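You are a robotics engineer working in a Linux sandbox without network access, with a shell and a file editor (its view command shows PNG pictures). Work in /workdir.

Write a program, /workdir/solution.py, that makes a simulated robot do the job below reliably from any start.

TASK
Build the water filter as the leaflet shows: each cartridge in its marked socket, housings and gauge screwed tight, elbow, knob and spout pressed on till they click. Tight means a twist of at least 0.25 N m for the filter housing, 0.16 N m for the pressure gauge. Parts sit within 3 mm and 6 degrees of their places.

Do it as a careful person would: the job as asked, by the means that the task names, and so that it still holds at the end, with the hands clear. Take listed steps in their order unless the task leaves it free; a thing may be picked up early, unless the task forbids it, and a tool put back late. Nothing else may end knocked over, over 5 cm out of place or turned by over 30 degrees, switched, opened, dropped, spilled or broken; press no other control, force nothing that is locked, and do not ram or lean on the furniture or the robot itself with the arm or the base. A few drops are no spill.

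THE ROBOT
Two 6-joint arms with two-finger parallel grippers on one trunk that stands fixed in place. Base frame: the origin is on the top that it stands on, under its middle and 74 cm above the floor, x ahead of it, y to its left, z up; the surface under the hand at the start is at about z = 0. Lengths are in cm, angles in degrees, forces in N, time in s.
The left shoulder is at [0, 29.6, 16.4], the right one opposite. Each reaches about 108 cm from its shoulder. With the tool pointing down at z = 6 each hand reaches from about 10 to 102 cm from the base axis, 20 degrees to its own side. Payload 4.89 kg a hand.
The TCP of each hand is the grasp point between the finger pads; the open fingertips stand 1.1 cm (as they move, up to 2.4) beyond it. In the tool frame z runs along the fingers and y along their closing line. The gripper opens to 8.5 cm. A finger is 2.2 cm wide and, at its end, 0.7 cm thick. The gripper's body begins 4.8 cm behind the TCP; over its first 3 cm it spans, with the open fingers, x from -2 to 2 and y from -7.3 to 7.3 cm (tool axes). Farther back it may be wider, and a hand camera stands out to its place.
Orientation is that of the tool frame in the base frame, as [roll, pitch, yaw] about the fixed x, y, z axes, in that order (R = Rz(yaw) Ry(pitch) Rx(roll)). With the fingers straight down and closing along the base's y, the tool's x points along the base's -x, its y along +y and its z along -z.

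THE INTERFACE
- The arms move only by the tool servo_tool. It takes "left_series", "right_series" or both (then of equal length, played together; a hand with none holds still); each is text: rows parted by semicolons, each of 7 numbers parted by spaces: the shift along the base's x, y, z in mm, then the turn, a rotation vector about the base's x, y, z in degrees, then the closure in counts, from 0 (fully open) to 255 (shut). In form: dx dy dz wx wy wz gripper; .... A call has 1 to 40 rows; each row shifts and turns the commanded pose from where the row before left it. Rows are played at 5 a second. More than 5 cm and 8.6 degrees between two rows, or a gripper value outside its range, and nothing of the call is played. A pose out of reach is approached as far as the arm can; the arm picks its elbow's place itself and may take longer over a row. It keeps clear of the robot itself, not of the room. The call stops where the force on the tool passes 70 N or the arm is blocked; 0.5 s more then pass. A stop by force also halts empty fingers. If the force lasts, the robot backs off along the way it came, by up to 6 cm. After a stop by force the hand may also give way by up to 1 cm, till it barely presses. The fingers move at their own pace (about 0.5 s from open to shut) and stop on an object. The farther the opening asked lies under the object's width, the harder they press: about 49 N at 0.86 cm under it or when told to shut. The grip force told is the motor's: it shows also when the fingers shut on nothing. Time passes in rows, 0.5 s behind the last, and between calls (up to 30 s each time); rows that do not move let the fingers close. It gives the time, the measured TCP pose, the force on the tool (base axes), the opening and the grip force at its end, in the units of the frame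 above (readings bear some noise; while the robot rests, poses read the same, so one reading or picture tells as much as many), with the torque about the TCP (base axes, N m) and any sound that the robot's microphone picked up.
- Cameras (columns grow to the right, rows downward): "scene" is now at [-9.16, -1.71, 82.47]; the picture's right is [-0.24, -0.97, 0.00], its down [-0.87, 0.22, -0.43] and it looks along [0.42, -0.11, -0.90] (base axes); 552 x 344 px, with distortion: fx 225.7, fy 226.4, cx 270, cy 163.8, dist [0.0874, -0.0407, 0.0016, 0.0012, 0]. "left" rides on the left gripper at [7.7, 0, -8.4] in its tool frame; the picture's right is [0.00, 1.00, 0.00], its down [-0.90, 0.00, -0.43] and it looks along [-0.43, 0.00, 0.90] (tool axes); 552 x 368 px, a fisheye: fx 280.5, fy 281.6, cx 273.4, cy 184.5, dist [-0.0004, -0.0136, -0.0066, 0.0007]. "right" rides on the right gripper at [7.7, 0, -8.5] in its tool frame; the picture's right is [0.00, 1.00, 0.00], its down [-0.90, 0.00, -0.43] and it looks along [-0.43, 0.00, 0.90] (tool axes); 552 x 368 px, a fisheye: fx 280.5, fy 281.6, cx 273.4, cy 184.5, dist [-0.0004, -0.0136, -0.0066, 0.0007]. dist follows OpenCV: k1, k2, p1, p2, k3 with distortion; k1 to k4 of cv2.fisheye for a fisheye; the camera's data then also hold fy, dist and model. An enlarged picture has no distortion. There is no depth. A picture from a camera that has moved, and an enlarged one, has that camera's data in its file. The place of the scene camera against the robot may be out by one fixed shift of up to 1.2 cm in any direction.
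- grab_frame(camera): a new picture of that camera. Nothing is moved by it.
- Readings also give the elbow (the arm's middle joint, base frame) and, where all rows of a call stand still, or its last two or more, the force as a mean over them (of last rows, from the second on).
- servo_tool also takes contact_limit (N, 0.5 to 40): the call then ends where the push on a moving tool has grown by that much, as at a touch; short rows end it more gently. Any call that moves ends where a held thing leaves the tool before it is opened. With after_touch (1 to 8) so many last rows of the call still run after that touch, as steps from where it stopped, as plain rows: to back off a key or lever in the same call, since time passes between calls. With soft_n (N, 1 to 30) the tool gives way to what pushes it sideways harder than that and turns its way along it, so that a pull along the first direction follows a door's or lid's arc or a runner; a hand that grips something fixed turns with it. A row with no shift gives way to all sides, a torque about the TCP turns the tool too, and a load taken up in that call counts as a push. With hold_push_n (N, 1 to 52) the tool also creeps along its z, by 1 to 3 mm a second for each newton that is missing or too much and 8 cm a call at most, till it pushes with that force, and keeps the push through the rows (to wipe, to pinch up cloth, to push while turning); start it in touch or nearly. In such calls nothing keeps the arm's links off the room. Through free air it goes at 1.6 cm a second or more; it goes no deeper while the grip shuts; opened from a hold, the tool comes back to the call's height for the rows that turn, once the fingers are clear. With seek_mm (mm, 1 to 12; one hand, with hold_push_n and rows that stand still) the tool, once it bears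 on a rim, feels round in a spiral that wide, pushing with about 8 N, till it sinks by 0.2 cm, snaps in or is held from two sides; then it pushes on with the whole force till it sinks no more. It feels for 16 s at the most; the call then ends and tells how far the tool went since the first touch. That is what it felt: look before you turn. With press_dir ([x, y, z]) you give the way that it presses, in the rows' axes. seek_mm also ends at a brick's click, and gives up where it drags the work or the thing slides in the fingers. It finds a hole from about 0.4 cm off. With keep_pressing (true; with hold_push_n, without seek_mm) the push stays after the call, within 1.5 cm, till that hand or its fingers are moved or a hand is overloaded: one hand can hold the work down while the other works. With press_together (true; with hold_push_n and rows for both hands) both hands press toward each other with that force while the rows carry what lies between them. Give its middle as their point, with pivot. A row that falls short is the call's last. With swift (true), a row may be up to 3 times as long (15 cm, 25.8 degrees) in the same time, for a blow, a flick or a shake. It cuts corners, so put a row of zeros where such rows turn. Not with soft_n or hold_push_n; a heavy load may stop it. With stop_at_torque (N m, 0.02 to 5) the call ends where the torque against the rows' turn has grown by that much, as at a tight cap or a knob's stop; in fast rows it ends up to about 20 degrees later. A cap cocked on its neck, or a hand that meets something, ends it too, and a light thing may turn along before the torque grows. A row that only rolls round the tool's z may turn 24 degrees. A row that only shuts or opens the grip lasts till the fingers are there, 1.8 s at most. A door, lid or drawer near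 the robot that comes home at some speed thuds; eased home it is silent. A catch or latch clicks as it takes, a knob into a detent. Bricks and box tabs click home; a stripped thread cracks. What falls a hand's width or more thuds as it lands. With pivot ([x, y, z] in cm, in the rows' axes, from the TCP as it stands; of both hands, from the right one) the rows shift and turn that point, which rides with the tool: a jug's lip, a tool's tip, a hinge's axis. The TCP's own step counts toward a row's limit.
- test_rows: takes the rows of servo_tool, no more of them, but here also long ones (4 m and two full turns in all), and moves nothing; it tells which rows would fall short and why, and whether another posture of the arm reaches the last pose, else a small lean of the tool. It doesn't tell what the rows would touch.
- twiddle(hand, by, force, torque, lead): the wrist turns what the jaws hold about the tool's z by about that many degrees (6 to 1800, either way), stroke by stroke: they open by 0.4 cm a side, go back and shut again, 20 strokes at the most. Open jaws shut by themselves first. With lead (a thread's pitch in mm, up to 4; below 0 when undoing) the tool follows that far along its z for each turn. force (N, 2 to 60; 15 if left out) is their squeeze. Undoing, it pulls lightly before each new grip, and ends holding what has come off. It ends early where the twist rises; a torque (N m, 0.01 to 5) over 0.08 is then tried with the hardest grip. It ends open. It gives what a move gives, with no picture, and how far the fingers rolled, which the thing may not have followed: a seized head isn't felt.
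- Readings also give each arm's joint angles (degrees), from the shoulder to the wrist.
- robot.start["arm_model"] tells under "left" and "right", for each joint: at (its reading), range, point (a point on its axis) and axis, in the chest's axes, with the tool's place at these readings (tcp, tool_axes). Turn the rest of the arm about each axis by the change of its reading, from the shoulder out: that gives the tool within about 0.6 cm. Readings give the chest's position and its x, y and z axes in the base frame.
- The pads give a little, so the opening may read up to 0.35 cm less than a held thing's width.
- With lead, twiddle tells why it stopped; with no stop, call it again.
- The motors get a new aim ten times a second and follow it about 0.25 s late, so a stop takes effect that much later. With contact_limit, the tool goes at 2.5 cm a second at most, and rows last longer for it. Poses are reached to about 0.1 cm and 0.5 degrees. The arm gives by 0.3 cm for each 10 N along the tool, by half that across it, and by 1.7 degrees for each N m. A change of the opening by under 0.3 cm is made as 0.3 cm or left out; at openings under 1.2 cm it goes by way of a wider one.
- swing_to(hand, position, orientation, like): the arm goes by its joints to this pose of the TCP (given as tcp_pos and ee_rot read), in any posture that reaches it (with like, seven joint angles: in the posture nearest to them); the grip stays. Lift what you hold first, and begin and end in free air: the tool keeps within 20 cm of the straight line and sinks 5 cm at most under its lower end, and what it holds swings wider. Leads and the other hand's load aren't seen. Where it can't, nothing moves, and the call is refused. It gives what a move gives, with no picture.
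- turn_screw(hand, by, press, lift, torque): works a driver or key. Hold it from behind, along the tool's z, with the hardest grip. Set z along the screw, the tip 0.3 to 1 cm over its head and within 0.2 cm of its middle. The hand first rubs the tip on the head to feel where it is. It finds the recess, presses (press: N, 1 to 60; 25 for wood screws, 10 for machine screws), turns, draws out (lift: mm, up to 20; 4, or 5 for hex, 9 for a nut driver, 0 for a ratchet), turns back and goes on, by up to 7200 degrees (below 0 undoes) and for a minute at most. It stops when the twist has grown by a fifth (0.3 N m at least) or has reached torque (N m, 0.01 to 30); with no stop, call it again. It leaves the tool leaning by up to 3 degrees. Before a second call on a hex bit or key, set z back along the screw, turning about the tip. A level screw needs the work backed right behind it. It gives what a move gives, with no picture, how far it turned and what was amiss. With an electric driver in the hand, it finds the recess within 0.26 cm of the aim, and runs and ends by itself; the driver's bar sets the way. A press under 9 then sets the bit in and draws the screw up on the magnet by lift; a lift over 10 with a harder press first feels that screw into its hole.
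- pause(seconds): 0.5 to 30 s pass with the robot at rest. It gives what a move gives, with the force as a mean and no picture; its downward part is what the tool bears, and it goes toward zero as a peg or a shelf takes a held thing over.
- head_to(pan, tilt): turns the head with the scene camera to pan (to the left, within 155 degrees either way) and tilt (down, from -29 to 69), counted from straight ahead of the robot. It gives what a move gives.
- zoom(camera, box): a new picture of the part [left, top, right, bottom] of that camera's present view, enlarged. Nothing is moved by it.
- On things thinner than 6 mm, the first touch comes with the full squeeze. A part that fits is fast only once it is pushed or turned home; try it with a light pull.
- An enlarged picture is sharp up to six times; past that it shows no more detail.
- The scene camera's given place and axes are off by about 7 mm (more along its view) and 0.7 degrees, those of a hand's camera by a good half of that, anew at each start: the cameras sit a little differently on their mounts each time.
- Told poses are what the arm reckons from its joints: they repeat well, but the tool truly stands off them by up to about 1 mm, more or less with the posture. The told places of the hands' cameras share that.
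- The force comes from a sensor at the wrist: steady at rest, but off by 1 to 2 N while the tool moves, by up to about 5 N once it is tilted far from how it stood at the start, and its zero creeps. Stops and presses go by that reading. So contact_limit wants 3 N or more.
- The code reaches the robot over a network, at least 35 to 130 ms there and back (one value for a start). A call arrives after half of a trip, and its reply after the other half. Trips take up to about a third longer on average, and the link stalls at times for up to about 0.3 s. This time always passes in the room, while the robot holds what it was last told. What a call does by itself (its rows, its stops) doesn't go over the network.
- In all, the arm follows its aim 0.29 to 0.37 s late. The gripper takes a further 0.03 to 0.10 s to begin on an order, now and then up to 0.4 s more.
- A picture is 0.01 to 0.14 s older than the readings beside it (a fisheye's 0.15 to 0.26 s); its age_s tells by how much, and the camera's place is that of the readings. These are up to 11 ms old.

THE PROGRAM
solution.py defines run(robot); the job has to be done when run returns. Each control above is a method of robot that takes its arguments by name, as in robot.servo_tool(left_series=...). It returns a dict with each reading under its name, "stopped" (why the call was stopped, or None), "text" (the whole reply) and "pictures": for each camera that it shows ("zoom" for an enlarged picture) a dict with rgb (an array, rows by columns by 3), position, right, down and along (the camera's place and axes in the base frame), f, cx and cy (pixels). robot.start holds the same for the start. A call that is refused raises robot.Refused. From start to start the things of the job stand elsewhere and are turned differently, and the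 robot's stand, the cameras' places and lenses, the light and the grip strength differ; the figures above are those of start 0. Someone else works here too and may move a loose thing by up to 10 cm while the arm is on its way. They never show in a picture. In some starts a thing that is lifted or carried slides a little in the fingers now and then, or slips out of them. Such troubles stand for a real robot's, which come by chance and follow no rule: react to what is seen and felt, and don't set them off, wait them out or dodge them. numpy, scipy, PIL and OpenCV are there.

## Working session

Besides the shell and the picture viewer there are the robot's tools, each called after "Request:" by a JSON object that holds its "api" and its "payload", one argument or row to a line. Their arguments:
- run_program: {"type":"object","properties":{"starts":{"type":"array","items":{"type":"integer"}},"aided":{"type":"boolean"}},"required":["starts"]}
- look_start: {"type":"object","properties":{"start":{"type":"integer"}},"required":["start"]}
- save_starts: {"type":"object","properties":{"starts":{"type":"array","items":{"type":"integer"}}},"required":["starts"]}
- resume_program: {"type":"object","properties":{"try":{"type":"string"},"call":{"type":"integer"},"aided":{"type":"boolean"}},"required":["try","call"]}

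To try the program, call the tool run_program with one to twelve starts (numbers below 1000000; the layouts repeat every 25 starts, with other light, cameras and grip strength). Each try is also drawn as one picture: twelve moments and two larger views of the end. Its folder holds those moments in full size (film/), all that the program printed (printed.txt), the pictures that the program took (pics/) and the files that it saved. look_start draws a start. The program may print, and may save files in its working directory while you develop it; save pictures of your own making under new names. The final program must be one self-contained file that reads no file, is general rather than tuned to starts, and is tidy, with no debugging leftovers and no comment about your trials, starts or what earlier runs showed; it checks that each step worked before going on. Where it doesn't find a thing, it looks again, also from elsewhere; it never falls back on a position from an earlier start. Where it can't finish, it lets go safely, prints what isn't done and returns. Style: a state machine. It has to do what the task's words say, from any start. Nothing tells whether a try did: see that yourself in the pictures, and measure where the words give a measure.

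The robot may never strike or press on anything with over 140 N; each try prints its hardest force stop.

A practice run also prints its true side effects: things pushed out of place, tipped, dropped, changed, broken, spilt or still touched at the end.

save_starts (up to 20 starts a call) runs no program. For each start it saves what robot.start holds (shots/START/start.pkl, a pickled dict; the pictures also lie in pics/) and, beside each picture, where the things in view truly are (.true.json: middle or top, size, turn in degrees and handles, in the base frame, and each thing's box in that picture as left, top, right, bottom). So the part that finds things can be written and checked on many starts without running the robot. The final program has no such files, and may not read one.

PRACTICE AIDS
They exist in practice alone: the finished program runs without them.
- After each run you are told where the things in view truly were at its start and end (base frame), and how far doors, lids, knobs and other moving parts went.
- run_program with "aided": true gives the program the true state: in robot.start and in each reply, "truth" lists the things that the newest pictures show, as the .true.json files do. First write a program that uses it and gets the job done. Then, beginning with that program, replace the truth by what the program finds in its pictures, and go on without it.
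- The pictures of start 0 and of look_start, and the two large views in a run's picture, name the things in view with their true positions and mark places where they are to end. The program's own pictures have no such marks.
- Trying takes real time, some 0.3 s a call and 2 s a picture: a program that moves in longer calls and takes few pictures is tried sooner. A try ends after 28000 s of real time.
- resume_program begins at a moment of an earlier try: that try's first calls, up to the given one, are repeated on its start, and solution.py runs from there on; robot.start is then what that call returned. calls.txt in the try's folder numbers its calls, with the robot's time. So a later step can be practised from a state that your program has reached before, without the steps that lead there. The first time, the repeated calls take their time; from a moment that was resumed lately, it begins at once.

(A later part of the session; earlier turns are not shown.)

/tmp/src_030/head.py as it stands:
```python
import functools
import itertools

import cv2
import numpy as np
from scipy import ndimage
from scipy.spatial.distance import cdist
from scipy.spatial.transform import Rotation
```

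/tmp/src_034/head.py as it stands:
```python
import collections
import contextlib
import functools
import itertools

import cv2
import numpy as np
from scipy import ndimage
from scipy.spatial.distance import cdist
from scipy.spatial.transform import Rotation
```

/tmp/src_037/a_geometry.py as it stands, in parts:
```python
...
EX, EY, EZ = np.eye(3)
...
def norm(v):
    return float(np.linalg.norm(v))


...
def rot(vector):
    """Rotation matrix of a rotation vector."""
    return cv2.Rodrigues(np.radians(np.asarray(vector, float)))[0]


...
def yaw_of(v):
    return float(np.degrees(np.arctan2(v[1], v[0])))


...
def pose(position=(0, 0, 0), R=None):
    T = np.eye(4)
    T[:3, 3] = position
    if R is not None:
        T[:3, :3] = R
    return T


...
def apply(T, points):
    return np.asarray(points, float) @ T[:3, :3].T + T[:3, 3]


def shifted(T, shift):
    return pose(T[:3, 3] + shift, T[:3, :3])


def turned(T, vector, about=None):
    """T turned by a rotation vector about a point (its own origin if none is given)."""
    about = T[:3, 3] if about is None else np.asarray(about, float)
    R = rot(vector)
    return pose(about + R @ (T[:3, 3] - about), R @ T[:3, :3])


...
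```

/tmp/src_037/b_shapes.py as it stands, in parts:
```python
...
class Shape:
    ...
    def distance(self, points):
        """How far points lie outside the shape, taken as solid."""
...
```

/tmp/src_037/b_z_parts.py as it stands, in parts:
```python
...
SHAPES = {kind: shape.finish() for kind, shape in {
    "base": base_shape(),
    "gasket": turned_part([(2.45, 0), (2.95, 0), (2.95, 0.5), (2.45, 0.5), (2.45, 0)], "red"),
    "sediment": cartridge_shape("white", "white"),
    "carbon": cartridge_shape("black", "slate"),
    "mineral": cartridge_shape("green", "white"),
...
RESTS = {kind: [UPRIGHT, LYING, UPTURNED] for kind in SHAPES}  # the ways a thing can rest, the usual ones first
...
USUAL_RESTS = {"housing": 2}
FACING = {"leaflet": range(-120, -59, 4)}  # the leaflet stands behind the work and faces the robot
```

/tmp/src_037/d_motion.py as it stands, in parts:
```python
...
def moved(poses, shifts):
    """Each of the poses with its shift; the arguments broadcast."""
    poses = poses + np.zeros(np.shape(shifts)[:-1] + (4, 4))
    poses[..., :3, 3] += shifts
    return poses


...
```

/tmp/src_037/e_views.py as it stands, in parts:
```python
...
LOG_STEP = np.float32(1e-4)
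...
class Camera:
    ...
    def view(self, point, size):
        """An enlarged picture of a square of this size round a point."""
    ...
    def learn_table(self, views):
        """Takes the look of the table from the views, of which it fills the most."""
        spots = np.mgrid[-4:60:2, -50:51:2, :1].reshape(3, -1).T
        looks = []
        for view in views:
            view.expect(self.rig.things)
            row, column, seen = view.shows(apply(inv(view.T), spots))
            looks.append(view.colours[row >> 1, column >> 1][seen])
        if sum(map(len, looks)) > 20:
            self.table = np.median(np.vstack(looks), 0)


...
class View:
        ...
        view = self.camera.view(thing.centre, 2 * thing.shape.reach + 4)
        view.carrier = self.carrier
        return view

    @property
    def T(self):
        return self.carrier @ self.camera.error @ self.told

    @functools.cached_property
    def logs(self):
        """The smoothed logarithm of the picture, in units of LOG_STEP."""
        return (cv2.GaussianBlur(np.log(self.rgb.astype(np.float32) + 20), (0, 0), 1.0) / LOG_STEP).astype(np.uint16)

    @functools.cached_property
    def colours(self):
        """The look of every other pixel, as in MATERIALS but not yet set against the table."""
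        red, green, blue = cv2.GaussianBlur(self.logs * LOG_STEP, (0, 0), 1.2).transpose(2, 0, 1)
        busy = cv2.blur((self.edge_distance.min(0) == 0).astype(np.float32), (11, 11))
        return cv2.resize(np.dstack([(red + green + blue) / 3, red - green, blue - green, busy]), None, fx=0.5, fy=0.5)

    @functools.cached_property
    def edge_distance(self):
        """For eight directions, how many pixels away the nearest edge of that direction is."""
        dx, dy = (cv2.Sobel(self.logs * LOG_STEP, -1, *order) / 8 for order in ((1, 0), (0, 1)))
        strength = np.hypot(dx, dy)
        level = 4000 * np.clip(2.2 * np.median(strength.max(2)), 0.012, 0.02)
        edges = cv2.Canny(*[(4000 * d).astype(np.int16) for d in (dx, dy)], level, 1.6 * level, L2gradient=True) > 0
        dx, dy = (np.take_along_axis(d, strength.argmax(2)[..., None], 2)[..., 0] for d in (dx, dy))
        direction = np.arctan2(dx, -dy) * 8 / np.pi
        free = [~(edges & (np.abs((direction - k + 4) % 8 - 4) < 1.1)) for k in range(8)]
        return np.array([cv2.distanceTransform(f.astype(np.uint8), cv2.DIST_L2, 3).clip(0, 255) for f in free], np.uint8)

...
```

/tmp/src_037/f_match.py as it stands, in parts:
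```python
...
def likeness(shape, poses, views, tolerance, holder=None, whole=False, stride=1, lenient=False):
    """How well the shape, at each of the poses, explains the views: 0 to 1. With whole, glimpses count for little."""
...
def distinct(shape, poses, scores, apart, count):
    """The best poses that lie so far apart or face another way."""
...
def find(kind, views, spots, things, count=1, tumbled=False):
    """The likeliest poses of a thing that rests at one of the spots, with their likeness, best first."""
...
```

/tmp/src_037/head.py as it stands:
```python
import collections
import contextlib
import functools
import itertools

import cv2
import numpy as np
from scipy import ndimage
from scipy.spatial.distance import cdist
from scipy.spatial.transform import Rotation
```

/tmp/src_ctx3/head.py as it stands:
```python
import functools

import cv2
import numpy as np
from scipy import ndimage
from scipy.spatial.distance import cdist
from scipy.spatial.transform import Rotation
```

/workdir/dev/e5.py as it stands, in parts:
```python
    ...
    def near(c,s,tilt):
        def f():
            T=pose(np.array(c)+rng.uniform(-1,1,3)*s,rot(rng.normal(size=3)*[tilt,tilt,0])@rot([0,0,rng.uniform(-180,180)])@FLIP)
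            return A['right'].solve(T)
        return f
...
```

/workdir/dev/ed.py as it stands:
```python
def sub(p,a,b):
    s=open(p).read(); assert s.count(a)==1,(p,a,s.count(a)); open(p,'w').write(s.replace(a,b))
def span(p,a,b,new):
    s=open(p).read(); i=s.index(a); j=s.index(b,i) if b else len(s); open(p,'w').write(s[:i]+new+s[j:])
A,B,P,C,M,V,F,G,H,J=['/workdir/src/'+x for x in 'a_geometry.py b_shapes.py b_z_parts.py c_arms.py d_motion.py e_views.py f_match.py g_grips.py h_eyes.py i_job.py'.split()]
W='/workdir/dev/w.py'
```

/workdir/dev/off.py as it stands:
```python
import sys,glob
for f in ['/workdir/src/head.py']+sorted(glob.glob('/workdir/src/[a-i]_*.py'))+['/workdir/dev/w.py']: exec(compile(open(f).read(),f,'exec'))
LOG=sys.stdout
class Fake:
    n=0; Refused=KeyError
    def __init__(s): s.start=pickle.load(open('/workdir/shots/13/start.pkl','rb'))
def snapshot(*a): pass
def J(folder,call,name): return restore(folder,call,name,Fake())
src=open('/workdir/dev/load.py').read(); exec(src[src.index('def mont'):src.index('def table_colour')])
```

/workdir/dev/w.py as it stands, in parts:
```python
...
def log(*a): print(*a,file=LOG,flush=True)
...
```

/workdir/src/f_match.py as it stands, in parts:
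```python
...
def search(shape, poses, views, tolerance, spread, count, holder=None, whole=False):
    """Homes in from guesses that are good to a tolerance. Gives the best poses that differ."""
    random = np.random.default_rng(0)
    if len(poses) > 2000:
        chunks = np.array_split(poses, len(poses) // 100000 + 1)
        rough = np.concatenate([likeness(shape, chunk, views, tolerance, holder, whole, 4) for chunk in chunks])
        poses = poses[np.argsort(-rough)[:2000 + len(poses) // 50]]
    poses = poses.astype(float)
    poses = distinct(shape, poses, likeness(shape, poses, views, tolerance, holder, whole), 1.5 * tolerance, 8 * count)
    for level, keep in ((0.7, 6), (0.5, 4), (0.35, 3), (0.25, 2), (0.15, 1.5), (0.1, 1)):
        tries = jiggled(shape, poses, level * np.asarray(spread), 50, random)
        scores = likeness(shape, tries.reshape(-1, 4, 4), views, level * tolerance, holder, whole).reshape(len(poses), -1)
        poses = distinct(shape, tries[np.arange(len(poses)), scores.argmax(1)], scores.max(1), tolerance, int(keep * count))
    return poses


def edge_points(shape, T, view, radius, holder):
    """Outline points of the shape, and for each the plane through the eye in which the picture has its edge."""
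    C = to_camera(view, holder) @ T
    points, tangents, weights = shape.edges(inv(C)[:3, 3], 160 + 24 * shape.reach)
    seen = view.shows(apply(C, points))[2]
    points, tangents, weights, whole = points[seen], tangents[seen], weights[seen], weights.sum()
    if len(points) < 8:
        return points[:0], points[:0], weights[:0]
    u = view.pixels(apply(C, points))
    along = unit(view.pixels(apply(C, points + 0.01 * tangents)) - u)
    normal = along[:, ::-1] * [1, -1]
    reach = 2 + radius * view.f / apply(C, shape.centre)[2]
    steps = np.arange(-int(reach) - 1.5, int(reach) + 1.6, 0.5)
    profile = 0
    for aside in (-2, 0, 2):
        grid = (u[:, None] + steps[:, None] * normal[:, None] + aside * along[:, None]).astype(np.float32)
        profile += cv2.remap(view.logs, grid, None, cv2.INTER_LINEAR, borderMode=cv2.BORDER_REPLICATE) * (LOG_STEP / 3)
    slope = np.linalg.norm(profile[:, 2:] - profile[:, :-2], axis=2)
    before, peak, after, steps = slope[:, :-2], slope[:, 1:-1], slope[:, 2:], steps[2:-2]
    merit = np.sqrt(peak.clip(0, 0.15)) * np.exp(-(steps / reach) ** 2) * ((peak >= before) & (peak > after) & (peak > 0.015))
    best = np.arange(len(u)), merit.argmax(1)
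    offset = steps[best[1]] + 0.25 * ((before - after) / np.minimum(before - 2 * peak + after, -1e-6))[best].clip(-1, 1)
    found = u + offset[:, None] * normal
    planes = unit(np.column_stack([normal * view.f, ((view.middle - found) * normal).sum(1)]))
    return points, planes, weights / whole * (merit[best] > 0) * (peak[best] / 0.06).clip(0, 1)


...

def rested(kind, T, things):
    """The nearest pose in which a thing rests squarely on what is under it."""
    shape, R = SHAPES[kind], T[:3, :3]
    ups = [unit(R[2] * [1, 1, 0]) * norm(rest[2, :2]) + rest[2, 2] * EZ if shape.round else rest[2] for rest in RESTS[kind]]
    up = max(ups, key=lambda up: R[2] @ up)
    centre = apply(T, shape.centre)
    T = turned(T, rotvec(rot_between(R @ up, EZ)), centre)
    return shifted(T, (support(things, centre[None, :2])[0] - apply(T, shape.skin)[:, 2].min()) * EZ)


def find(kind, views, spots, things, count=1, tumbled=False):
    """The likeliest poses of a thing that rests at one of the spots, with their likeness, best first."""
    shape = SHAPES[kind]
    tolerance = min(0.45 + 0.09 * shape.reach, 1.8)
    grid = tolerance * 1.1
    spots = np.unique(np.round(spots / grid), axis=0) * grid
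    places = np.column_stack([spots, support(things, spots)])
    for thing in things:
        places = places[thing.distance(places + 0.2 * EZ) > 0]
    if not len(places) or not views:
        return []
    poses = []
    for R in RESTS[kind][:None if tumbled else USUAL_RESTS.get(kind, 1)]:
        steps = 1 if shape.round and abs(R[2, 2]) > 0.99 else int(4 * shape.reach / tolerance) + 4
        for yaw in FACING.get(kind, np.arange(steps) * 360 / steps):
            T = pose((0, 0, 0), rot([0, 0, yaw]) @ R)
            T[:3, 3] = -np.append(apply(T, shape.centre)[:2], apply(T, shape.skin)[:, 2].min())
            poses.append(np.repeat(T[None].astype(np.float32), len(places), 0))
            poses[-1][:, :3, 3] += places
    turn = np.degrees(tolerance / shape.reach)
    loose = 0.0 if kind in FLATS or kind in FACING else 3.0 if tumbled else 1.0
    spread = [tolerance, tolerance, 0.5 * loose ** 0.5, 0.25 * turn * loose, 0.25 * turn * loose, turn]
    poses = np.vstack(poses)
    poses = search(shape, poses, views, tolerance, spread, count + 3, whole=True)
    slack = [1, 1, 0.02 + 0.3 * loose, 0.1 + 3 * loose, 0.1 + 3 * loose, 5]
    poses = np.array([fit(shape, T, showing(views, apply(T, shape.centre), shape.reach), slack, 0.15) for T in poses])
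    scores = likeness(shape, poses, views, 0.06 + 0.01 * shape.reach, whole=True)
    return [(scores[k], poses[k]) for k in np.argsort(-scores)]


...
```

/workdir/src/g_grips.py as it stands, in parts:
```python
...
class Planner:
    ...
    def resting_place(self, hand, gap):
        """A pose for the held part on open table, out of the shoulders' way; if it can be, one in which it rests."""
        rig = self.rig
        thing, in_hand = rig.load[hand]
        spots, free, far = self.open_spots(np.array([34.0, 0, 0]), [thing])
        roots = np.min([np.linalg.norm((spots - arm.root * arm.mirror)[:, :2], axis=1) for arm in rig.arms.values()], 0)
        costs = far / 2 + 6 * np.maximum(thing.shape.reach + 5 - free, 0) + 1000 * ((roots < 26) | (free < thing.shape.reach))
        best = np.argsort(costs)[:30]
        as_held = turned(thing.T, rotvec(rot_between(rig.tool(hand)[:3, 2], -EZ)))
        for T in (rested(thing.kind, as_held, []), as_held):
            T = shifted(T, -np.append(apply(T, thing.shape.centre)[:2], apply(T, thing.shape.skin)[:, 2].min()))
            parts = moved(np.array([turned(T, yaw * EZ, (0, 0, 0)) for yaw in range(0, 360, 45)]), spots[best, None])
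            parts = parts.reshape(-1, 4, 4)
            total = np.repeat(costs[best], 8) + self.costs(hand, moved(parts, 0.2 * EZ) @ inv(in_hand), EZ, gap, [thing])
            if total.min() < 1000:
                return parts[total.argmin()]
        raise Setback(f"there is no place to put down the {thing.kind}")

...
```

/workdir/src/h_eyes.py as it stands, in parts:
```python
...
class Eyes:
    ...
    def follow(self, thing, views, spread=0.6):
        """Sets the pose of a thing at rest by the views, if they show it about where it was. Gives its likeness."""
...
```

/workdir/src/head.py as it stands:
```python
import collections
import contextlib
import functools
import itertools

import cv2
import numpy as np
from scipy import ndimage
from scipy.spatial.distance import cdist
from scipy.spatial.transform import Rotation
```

```bash
cd /workdir && export OMP_NUM_THREADS=1 OPENBLAS_NUM_THREADS=1 && grep -n "LOG_STEP\|^DIRECTIONS" src/*.py dev/*.py | cut -c1-170; python3 - <<'E'
exec(open('/workdir/dev/ed.py').read())
span(V,'''    @functools.cached_property
    def logs(self):''','''    @functools.cached_property
    def colours''','''    @functools.lru_cache(maxsize=5)
    def logs(self):
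        """The smoothed logarithm of the picture."""
        return cv2.GaussianBlur(np.log(self.rgb.astype(np.float32) + 20), (0, 0), 1.0)

''')
sub(V,'cv2.GaussianBlur(self.logs * LOG_STEP, (0, 0), 1.2)','cv2.GaussianBlur(self.logs(), (0, 0), 1.2)')
sub(V,'''        return cv2.resize(np.dstack([(red + green + blue) / 3, red - green, blue - green, busy]), None, fx=0.5, fy=0.5)
''','''        looks = np.dstack([(red + green + blue) / 3, red - green, blue - green, busy])
        return cv2.resize(looks, None, fx=0.5, fy=0.5).astype(np.float16)
''')
sub(V,'cv2.Sobel(self.logs * LOG_STEP, -1','cv2.Sobel(self.logs(), -1')
sub(V,'self.table = np.median(np.vstack(looks), 0)','self.table = np.median(np.vstack(looks).astype(np.float32), 0)')
sub(F,'cv2.remap(view.logs, grid, None, cv2.INTER_LINEAR, borderMode=cv2.BORDER_REPLICATE) * (LOG_STEP / 3)','cv2.remap(view.logs(), grid, None, cv2.INTER_LINEAR, borderMode=cv2.BORDER_REPLICATE) / 3')
span(F,'''    if len(poses) > 2000:
''','''    poses = distinct(shape, poses, likeness(shape, poses, views, tolerance, holder, whole), 1.5''','')
span(F,'''    poses = []
    for R in RESTS[kind]''','''    turn = np.degrees(tolerance / shape.reach)
    loose''','''    rests = []
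    for R in RESTS[kind][:None if tumbled else USUAL_RESTS.get(kind, 1)]:
        steps = 1 if shape.round and abs(R[2, 2]) > 0.99 else int(4 * shape.reach / tolerance) + 4
        rests += [on_origin(shape, rot([0, 0, yaw]) @ R) for yaw in FACING.get(kind, np.arange(steps) * 360 / steps)]
    poses, rough, total = np.zeros((0, 4, 4)), np.zeros(0), len(rests) * len(places)
    for batch in np.array_split(np.array(rests), min(total // 30000 + 1, len(rests))):
        batch = moved(batch[:, None], places).reshape(-1, 4, 4)
        rough = np.append(rough, likeness(shape, batch, views, tolerance, whole=True, stride=4))
        best = np.argsort(-rough)[:2000 + total // 50]
        poses, rough = np.vstack([poses, batch])[best], rough[best]
''')
sub(F,'''    poses = np.vstack(poses)
''','')
sub(F,'''def find(kind, views, spots, things, count=1, tumbled=False):''','''def find(kind, views, spots, things, count=1, tumbled=False):''')
sub(F,'''def rested(kind, T, things):''','''def on_origin(shape, R):
    """The pose, turned by R, in which a shape touches the table with its centre over the origin."""
    return pose(-np.append((R @ shape.centre)[:2], (shape.skin @ R[2]).min()), R)


def rested(kind, T, things):''')
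sub(G,'''            T = shifted(T, -np.append(apply(T, thing.shape.centre)[:2], apply(T, thing.shape.skin)[:, 2].min()))
            parts = moved(np.array([turned(T, yaw * EZ, (0, 0, 0)) for yaw in range(0, 360, 45)]), spots[best, None])
            parts = parts.reshape(-1, 4, 4)
''','''            turns = np.array([on_origin(thing.shape, rot(yaw * EZ) @ T[:3, :3]) for yaw in range(0, 360, 45)])
            parts = moved(turns, spots[best, None]).reshape(-1, 4, 4)
''')
s=open(V).read(); import re; s2=re.sub(r'^LOG_STEP.*\n','',s,flags=re.M); open(V,'w').write(s2)
E
grep -n "self.table =" src/e_views.py; grep -n -B3 -A2 '^DIRECTIONS' src/b_shapes.py
```

```text
src/b_shapes.py:25:DIRECTIONS = np.array([np.sqrt(1 - z * z) * heading(137.5 * k) + z * EZ for k, z in enumerate(np.linspace(-1, 1, 260))])
src/e_views.py:12:LOG_STEP = np.float32(1e-4)
src/e_views.py:126:        """The smoothed logarithm of the picture, in units of LOG_STEP."""
src/e_views.py:127:        return (cv2.GaussianBlur(np.log(self.rgb.astype(np.float32) + 20), (0, 0), 1.0) / LOG_STEP).astype(np.uint16)
src/e_views.py:132:        red, green, blue = cv2.GaussianBlur(self.logs * LOG_STEP, (0, 0), 1.2).transpose(2, 0, 1)
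src/e_views.py:139:        dx, dy = (cv2.Sobel(self.logs * LOG_STEP, -1, *order) / 8 for order in ((1, 0), (0, 1)))
src/f_match.py:101:        profile += cv2.remap(view.logs, grid, None, cv2.INTER_LINEAR, borderMode=cv2.BORDER_REPLICATE) * (LOG_STEP / 3)
26:        self.table = np.zeros(4)  # how the table looks to it
51:            self.table = np.median(np.vstack(looks).astype(np.float32), 0)
22-MATERIAL = {name: k for k, name in enumerate(MATERIALS)}
23-LOOKS, SPREADS = np.array(list(MATERIALS.values()), np.float32).transpose(1, 0, 2)
24-LENIENT_SPREADS = SPREADS * np.float32([2.5, 1.3, 1.3, 30])  # in any shade, before any background
25:DIRECTIONS = np.array([np.sqrt(1 - z * z) * heading(137.5 * k) + z * EZ for k, z in enumerate(np.linspace(-1, 1, 260))])
26-
27-
```

```bash
cd /workdir && export OMP_NUM_THREADS=1 OPENBLAS_NUM_THREADS=1 && python3 - <<'E'
exec(open('/workdir/dev/ed.py').read())
sub(B,'DIRECTIONS = np.array([np.sqrt','DIRECTIONS = np.float32([np.sqrt')
E
sed -n 8,14p src/e_views.py; python3 /tmp/mem.py
```

```text
    return heading(azimuth) * np.sin(np.radians(slant)) - EZ * np.cos(np.radians(slant))


SIGHTS = np.array([-EZ] + [sight_line(azimuth, slant) for slant in (12, 24, 36, 48, 62) for azimuth in range(0, 360, 30)])


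def camera_pose(picture):
imports peak 79 now 79
shapes peak 86 now 86
30 (552, 552, 3)
loaded peak 118 now 118
expect peak 149 now 121
views peak 230 now 230
{'rgb': (914, 'uint8'), 'range': (152, 'float64'), 'edge_distance': (2437, 'uint8'), 'colours': (609, 'float16')}
board 0.76 7s peak 256 now 247
gasket 0.57 2s peak 311 now 255
housing 0.73 11s peak 311 now 247
elbow 0.59 13s peak 325 now 261
spout 0.67 11s peak 325 now 270
tumbled 0.60 49s peak 325 now 232
```

```bash
cd /workdir && export OMP_NUM_THREADS=1 OPENBLAS_NUM_THREADS=1 && python3 - <<'E'
exec(open('/workdir/dev/ed.py').read())
sub(F,'''        places = places[thing.distance(places + 0.2 * EZ) > 0]
''','''        near = np.flatnonzero(np.linalg.norm(places - thing.centre, axis=1) < thing.shape.reach + 1)
        places = np.delete(places, near[thing.distance(places[near] + 0.2 * EZ) <= 0], 0)
''')
E
sed -i "s/for k in ('board','gasket','housing','elbow','spout')/for k in ('board','gasket','housing','elbow')/; /tumbled/d" /tmp/mem.py; python3 /tmp/mem.py | tail -5; cat > /tmp/a.py <<'E'
exec(open('/workdir/dev/off.py').read())
for k,s in SHAPES.items(): print(k,s.distance(np.zeros((0,3))).shape,end=' ')
job=J('037_start113',1019,'failed'); th=job.part; views=job.side_views+job.recent[-1:]
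print(); job.eyes.follow(th,views[:1],0.6); job.eyes.follow(th,views[1:],0.4); job.eyes.follow(th,views,0.3); print(th.T[:3,3])
E
python3 /tmp/a.py
```

```text
{'rgb': (914, 'uint8'), 'range': (152, 'float64'), 'edge_distance': (2437, 'uint8'), 'colours': (609, 'float16')}
board 0.76 5s peak 255 now 247
gasket 0.57 2s peak 255 now 247
housing 0.73 9s peak 255 now 251
elbow 0.59 11s peak 273 now 254
base (0,) gasket (0,) sediment (0,) carbon (0,) mineral (0,) housing (0,) strainer (0,) elbow (0,) gauge (0,) knob (0,) spout (0,) rest (0,) board (0,) leaflet (0,) stand (0,) 
    follow #0 spout 0.63 views 1 at [ 24.32 -24.32   1.78] moved [-0.2   0.04 -0.02] [-0.4 -0.6  0.5] err [ 0.12 -0.12 -0.32]
    follow #0 spout 0.64 views 1 at [ 24.59 -24.26   1.11] moved [ 0.63  0.02 -1.05] [-3.7  2.9 -3.7] err [ 0.39 -0.06 -0.99]
    follow #0 spout 0.67 views 2 at [ 24.54 -24.38   1.39] moved [-0.06 -0.12  0.19] [-1.1 -0.6  0.1] err [ 0.34 -0.18 -0.71]
[ 25.5  -19.13   1.41]
```

```bash
cd /workdir && export OMP_NUM_THREADS=1 OPENBLAS_NUM_THREADS=1 && cat > /tmp/a.py <<'E'
exec(open('/workdir/dev/off.py').read()); LOG=open('/dev/null','w')
import os
for s in (105,104,107,108,112,113,114,124):
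    f=sorted(glob.glob('/workdir/runs/037_start%d/state_*_insert.pkl'%s),key=lambda f:int(f.split('_')[-2]))[-1]
    job=J('037_start%d'%s,int(f.split('_')[-2]),'insert'); th=job.part; V=job.recent
    tr={t['name']:t for t in V[-1].truth}
    print(s,'est %.1f true %s base est %.1f true %s'%(yaw_of(th.T[:3,0]),tr.get('swan-neck spout',{}).get('yaw'),yaw_of(job.eyes.base.T[:3,0]),tr.get('filter base',{}).get('yaw')),'watch',bool(job.watcher),'tilt',tr.get('swan-neck spout',{}).get('tilt'))
E
python3 /tmp/a.py; grep -E '^ +#(100[5-9]|101[0-9]|1020) ' runs/037_start105/log.txt | sed 's/stopped in row/SR/; s/(.* hand): touch.*//' | cut -c1-140
```

```text
105 est 82.8 true 81.0 base est 83.0 true 83.0 watch True tilt 1
104 est -89.2 true -89.0 base est -89.3 true -90.0 watch False tilt 1
107 est 96.9 true 98.0 base est 96.6 true 97.0 watch True tilt 0
108 est -87.5 true -88.0 base est -87.5 true -88.0 watch False tilt 1
112 est -178.1 true -178.0 base est -178.2 true -178.0 watch True tilt 2
113 est -90.4 true -90.0 base est -90.4 true -90.0 watch True tilt 0
114 est -89.4 true -91.0 base est -89.3 true -90.0 watch False tilt 6
124 est -87.6 true -89.0 base est -87.8 true -88.0 watch True tilt 2
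      #1005 r n2 [49.16, 22.24, 11.97] [-179.7, -12.6, -100.7] F [1.7, 1.1, 0.6] T [-0.13, 0.23, -0.03] g 0.88 48.3 
      #1006 r n19 contac=3.5 [49.17, 22.32, 10.11] [-179.7, -12.5, -100.7] F [1.2, 1.4, 1.6] T [-0.14, 0.15, -0.02] g 0.88 48.5 ['SR 18 
      #1007 r n6 hold_p=9 [49.19, 22.32, 10.08] [-179.9, -12.4, -100.6] F [-0.3, -0.4, 7.9] T [0.01, 0.25, -0.02] g 0.88 48.6 
      #1008 r n6 hold_p=22 [49.14, 22.28, 9.98] [-179.9, -12.4, -100.6] F [-2.2, -4.3, 21.4] T [-0.09, 0.49, -0.04] g 0.88 49.0 ['heard: sna
      #1009 r n1 [49.13, 22.27, 9.98] [-179.9, -12.3, -100.6] F [2.9, 0.9, 8.8] T [-0.08, 0.31, -0.04] g 0.88 48.9 
      #1010 r n1 [49.14, 22.27, 9.98] [-180.0, -12.4, -100.6] F [3.1, 1.4, 4.3] T [0.0, 0.1, -0.04] g 0.88 48.7 
      #1011 r n1 [49.15, 22.28, 9.98] [179.9, -12.4, -100.6] F [0.6, 0.3, 3.2] T [-0.04, 0.11, -0.04] g 0.88 48.8 
      #1012 r n1 [49.16, 22.27, 9.87] [179.5, -12.7, -100.5] F [1.8, 0.9, 0.3] T [-0.13, 0.25, -0.05] g 1.85 0.1 
      #1013 r n9 [49.58, 24.01, 18.21] [179.1, -12.9, -100.4] F [1.5, 1.0, 0.0] T [-0.15, 0.2, -0.04] g 1.85 0.1 
      #1014 r n1 [49.59, 24.0, 18.21] [179.1, -12.9, -100.4] F [1.2, 1.4, 0.4] T [-0.19, 0.16, -0.03] g 0.0 34.9 
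      #1015 r n4 [49.34, 24.1, 18.28] [179.5, -0.5, -104.9] F [1.4, 0.9, 1.0] T [-0.11, 0.2, -0.02] g 0.0 35.6 
      #1016 r n2 [49.38, 24.11, 18.4] [179.5, -0.5, -104.9] F [1.4, 1.0, 0.8] T [-0.15, 0.19, 0.0] g 0.0 35.0 
      #1017 r n2 [49.37, 24.12, 18.37] [179.5, -0.5, -104.9] F [1.3, 1.3, 1.1] T [-0.2, 0.16, 0.0] g 0.0 34.4 
      #1018 r n2 [49.4, 24.05, 18.3] [179.5, -0.5, -104.9] F [1.5, 1.6, 0.5] T [-0.23, 0.2, 0.01] g 0.0 35.1 
      #1019 r n15 contac=4 [49.38, 24.06, 15.92] [179.5, -0.5, -104.9] F [1.1, 0.7, 1.5] T [-0.14, 0.16, 0.0] g 0.0 35.4 ['SR 14 
      #1020 r n3 [49.4, 24.08, 18.64] [179.9, -0.3, -104.9] F [1.1, 1.0, 0.8] T [-0.14, 0.16, -0.02] g 0.0 35.3 
```

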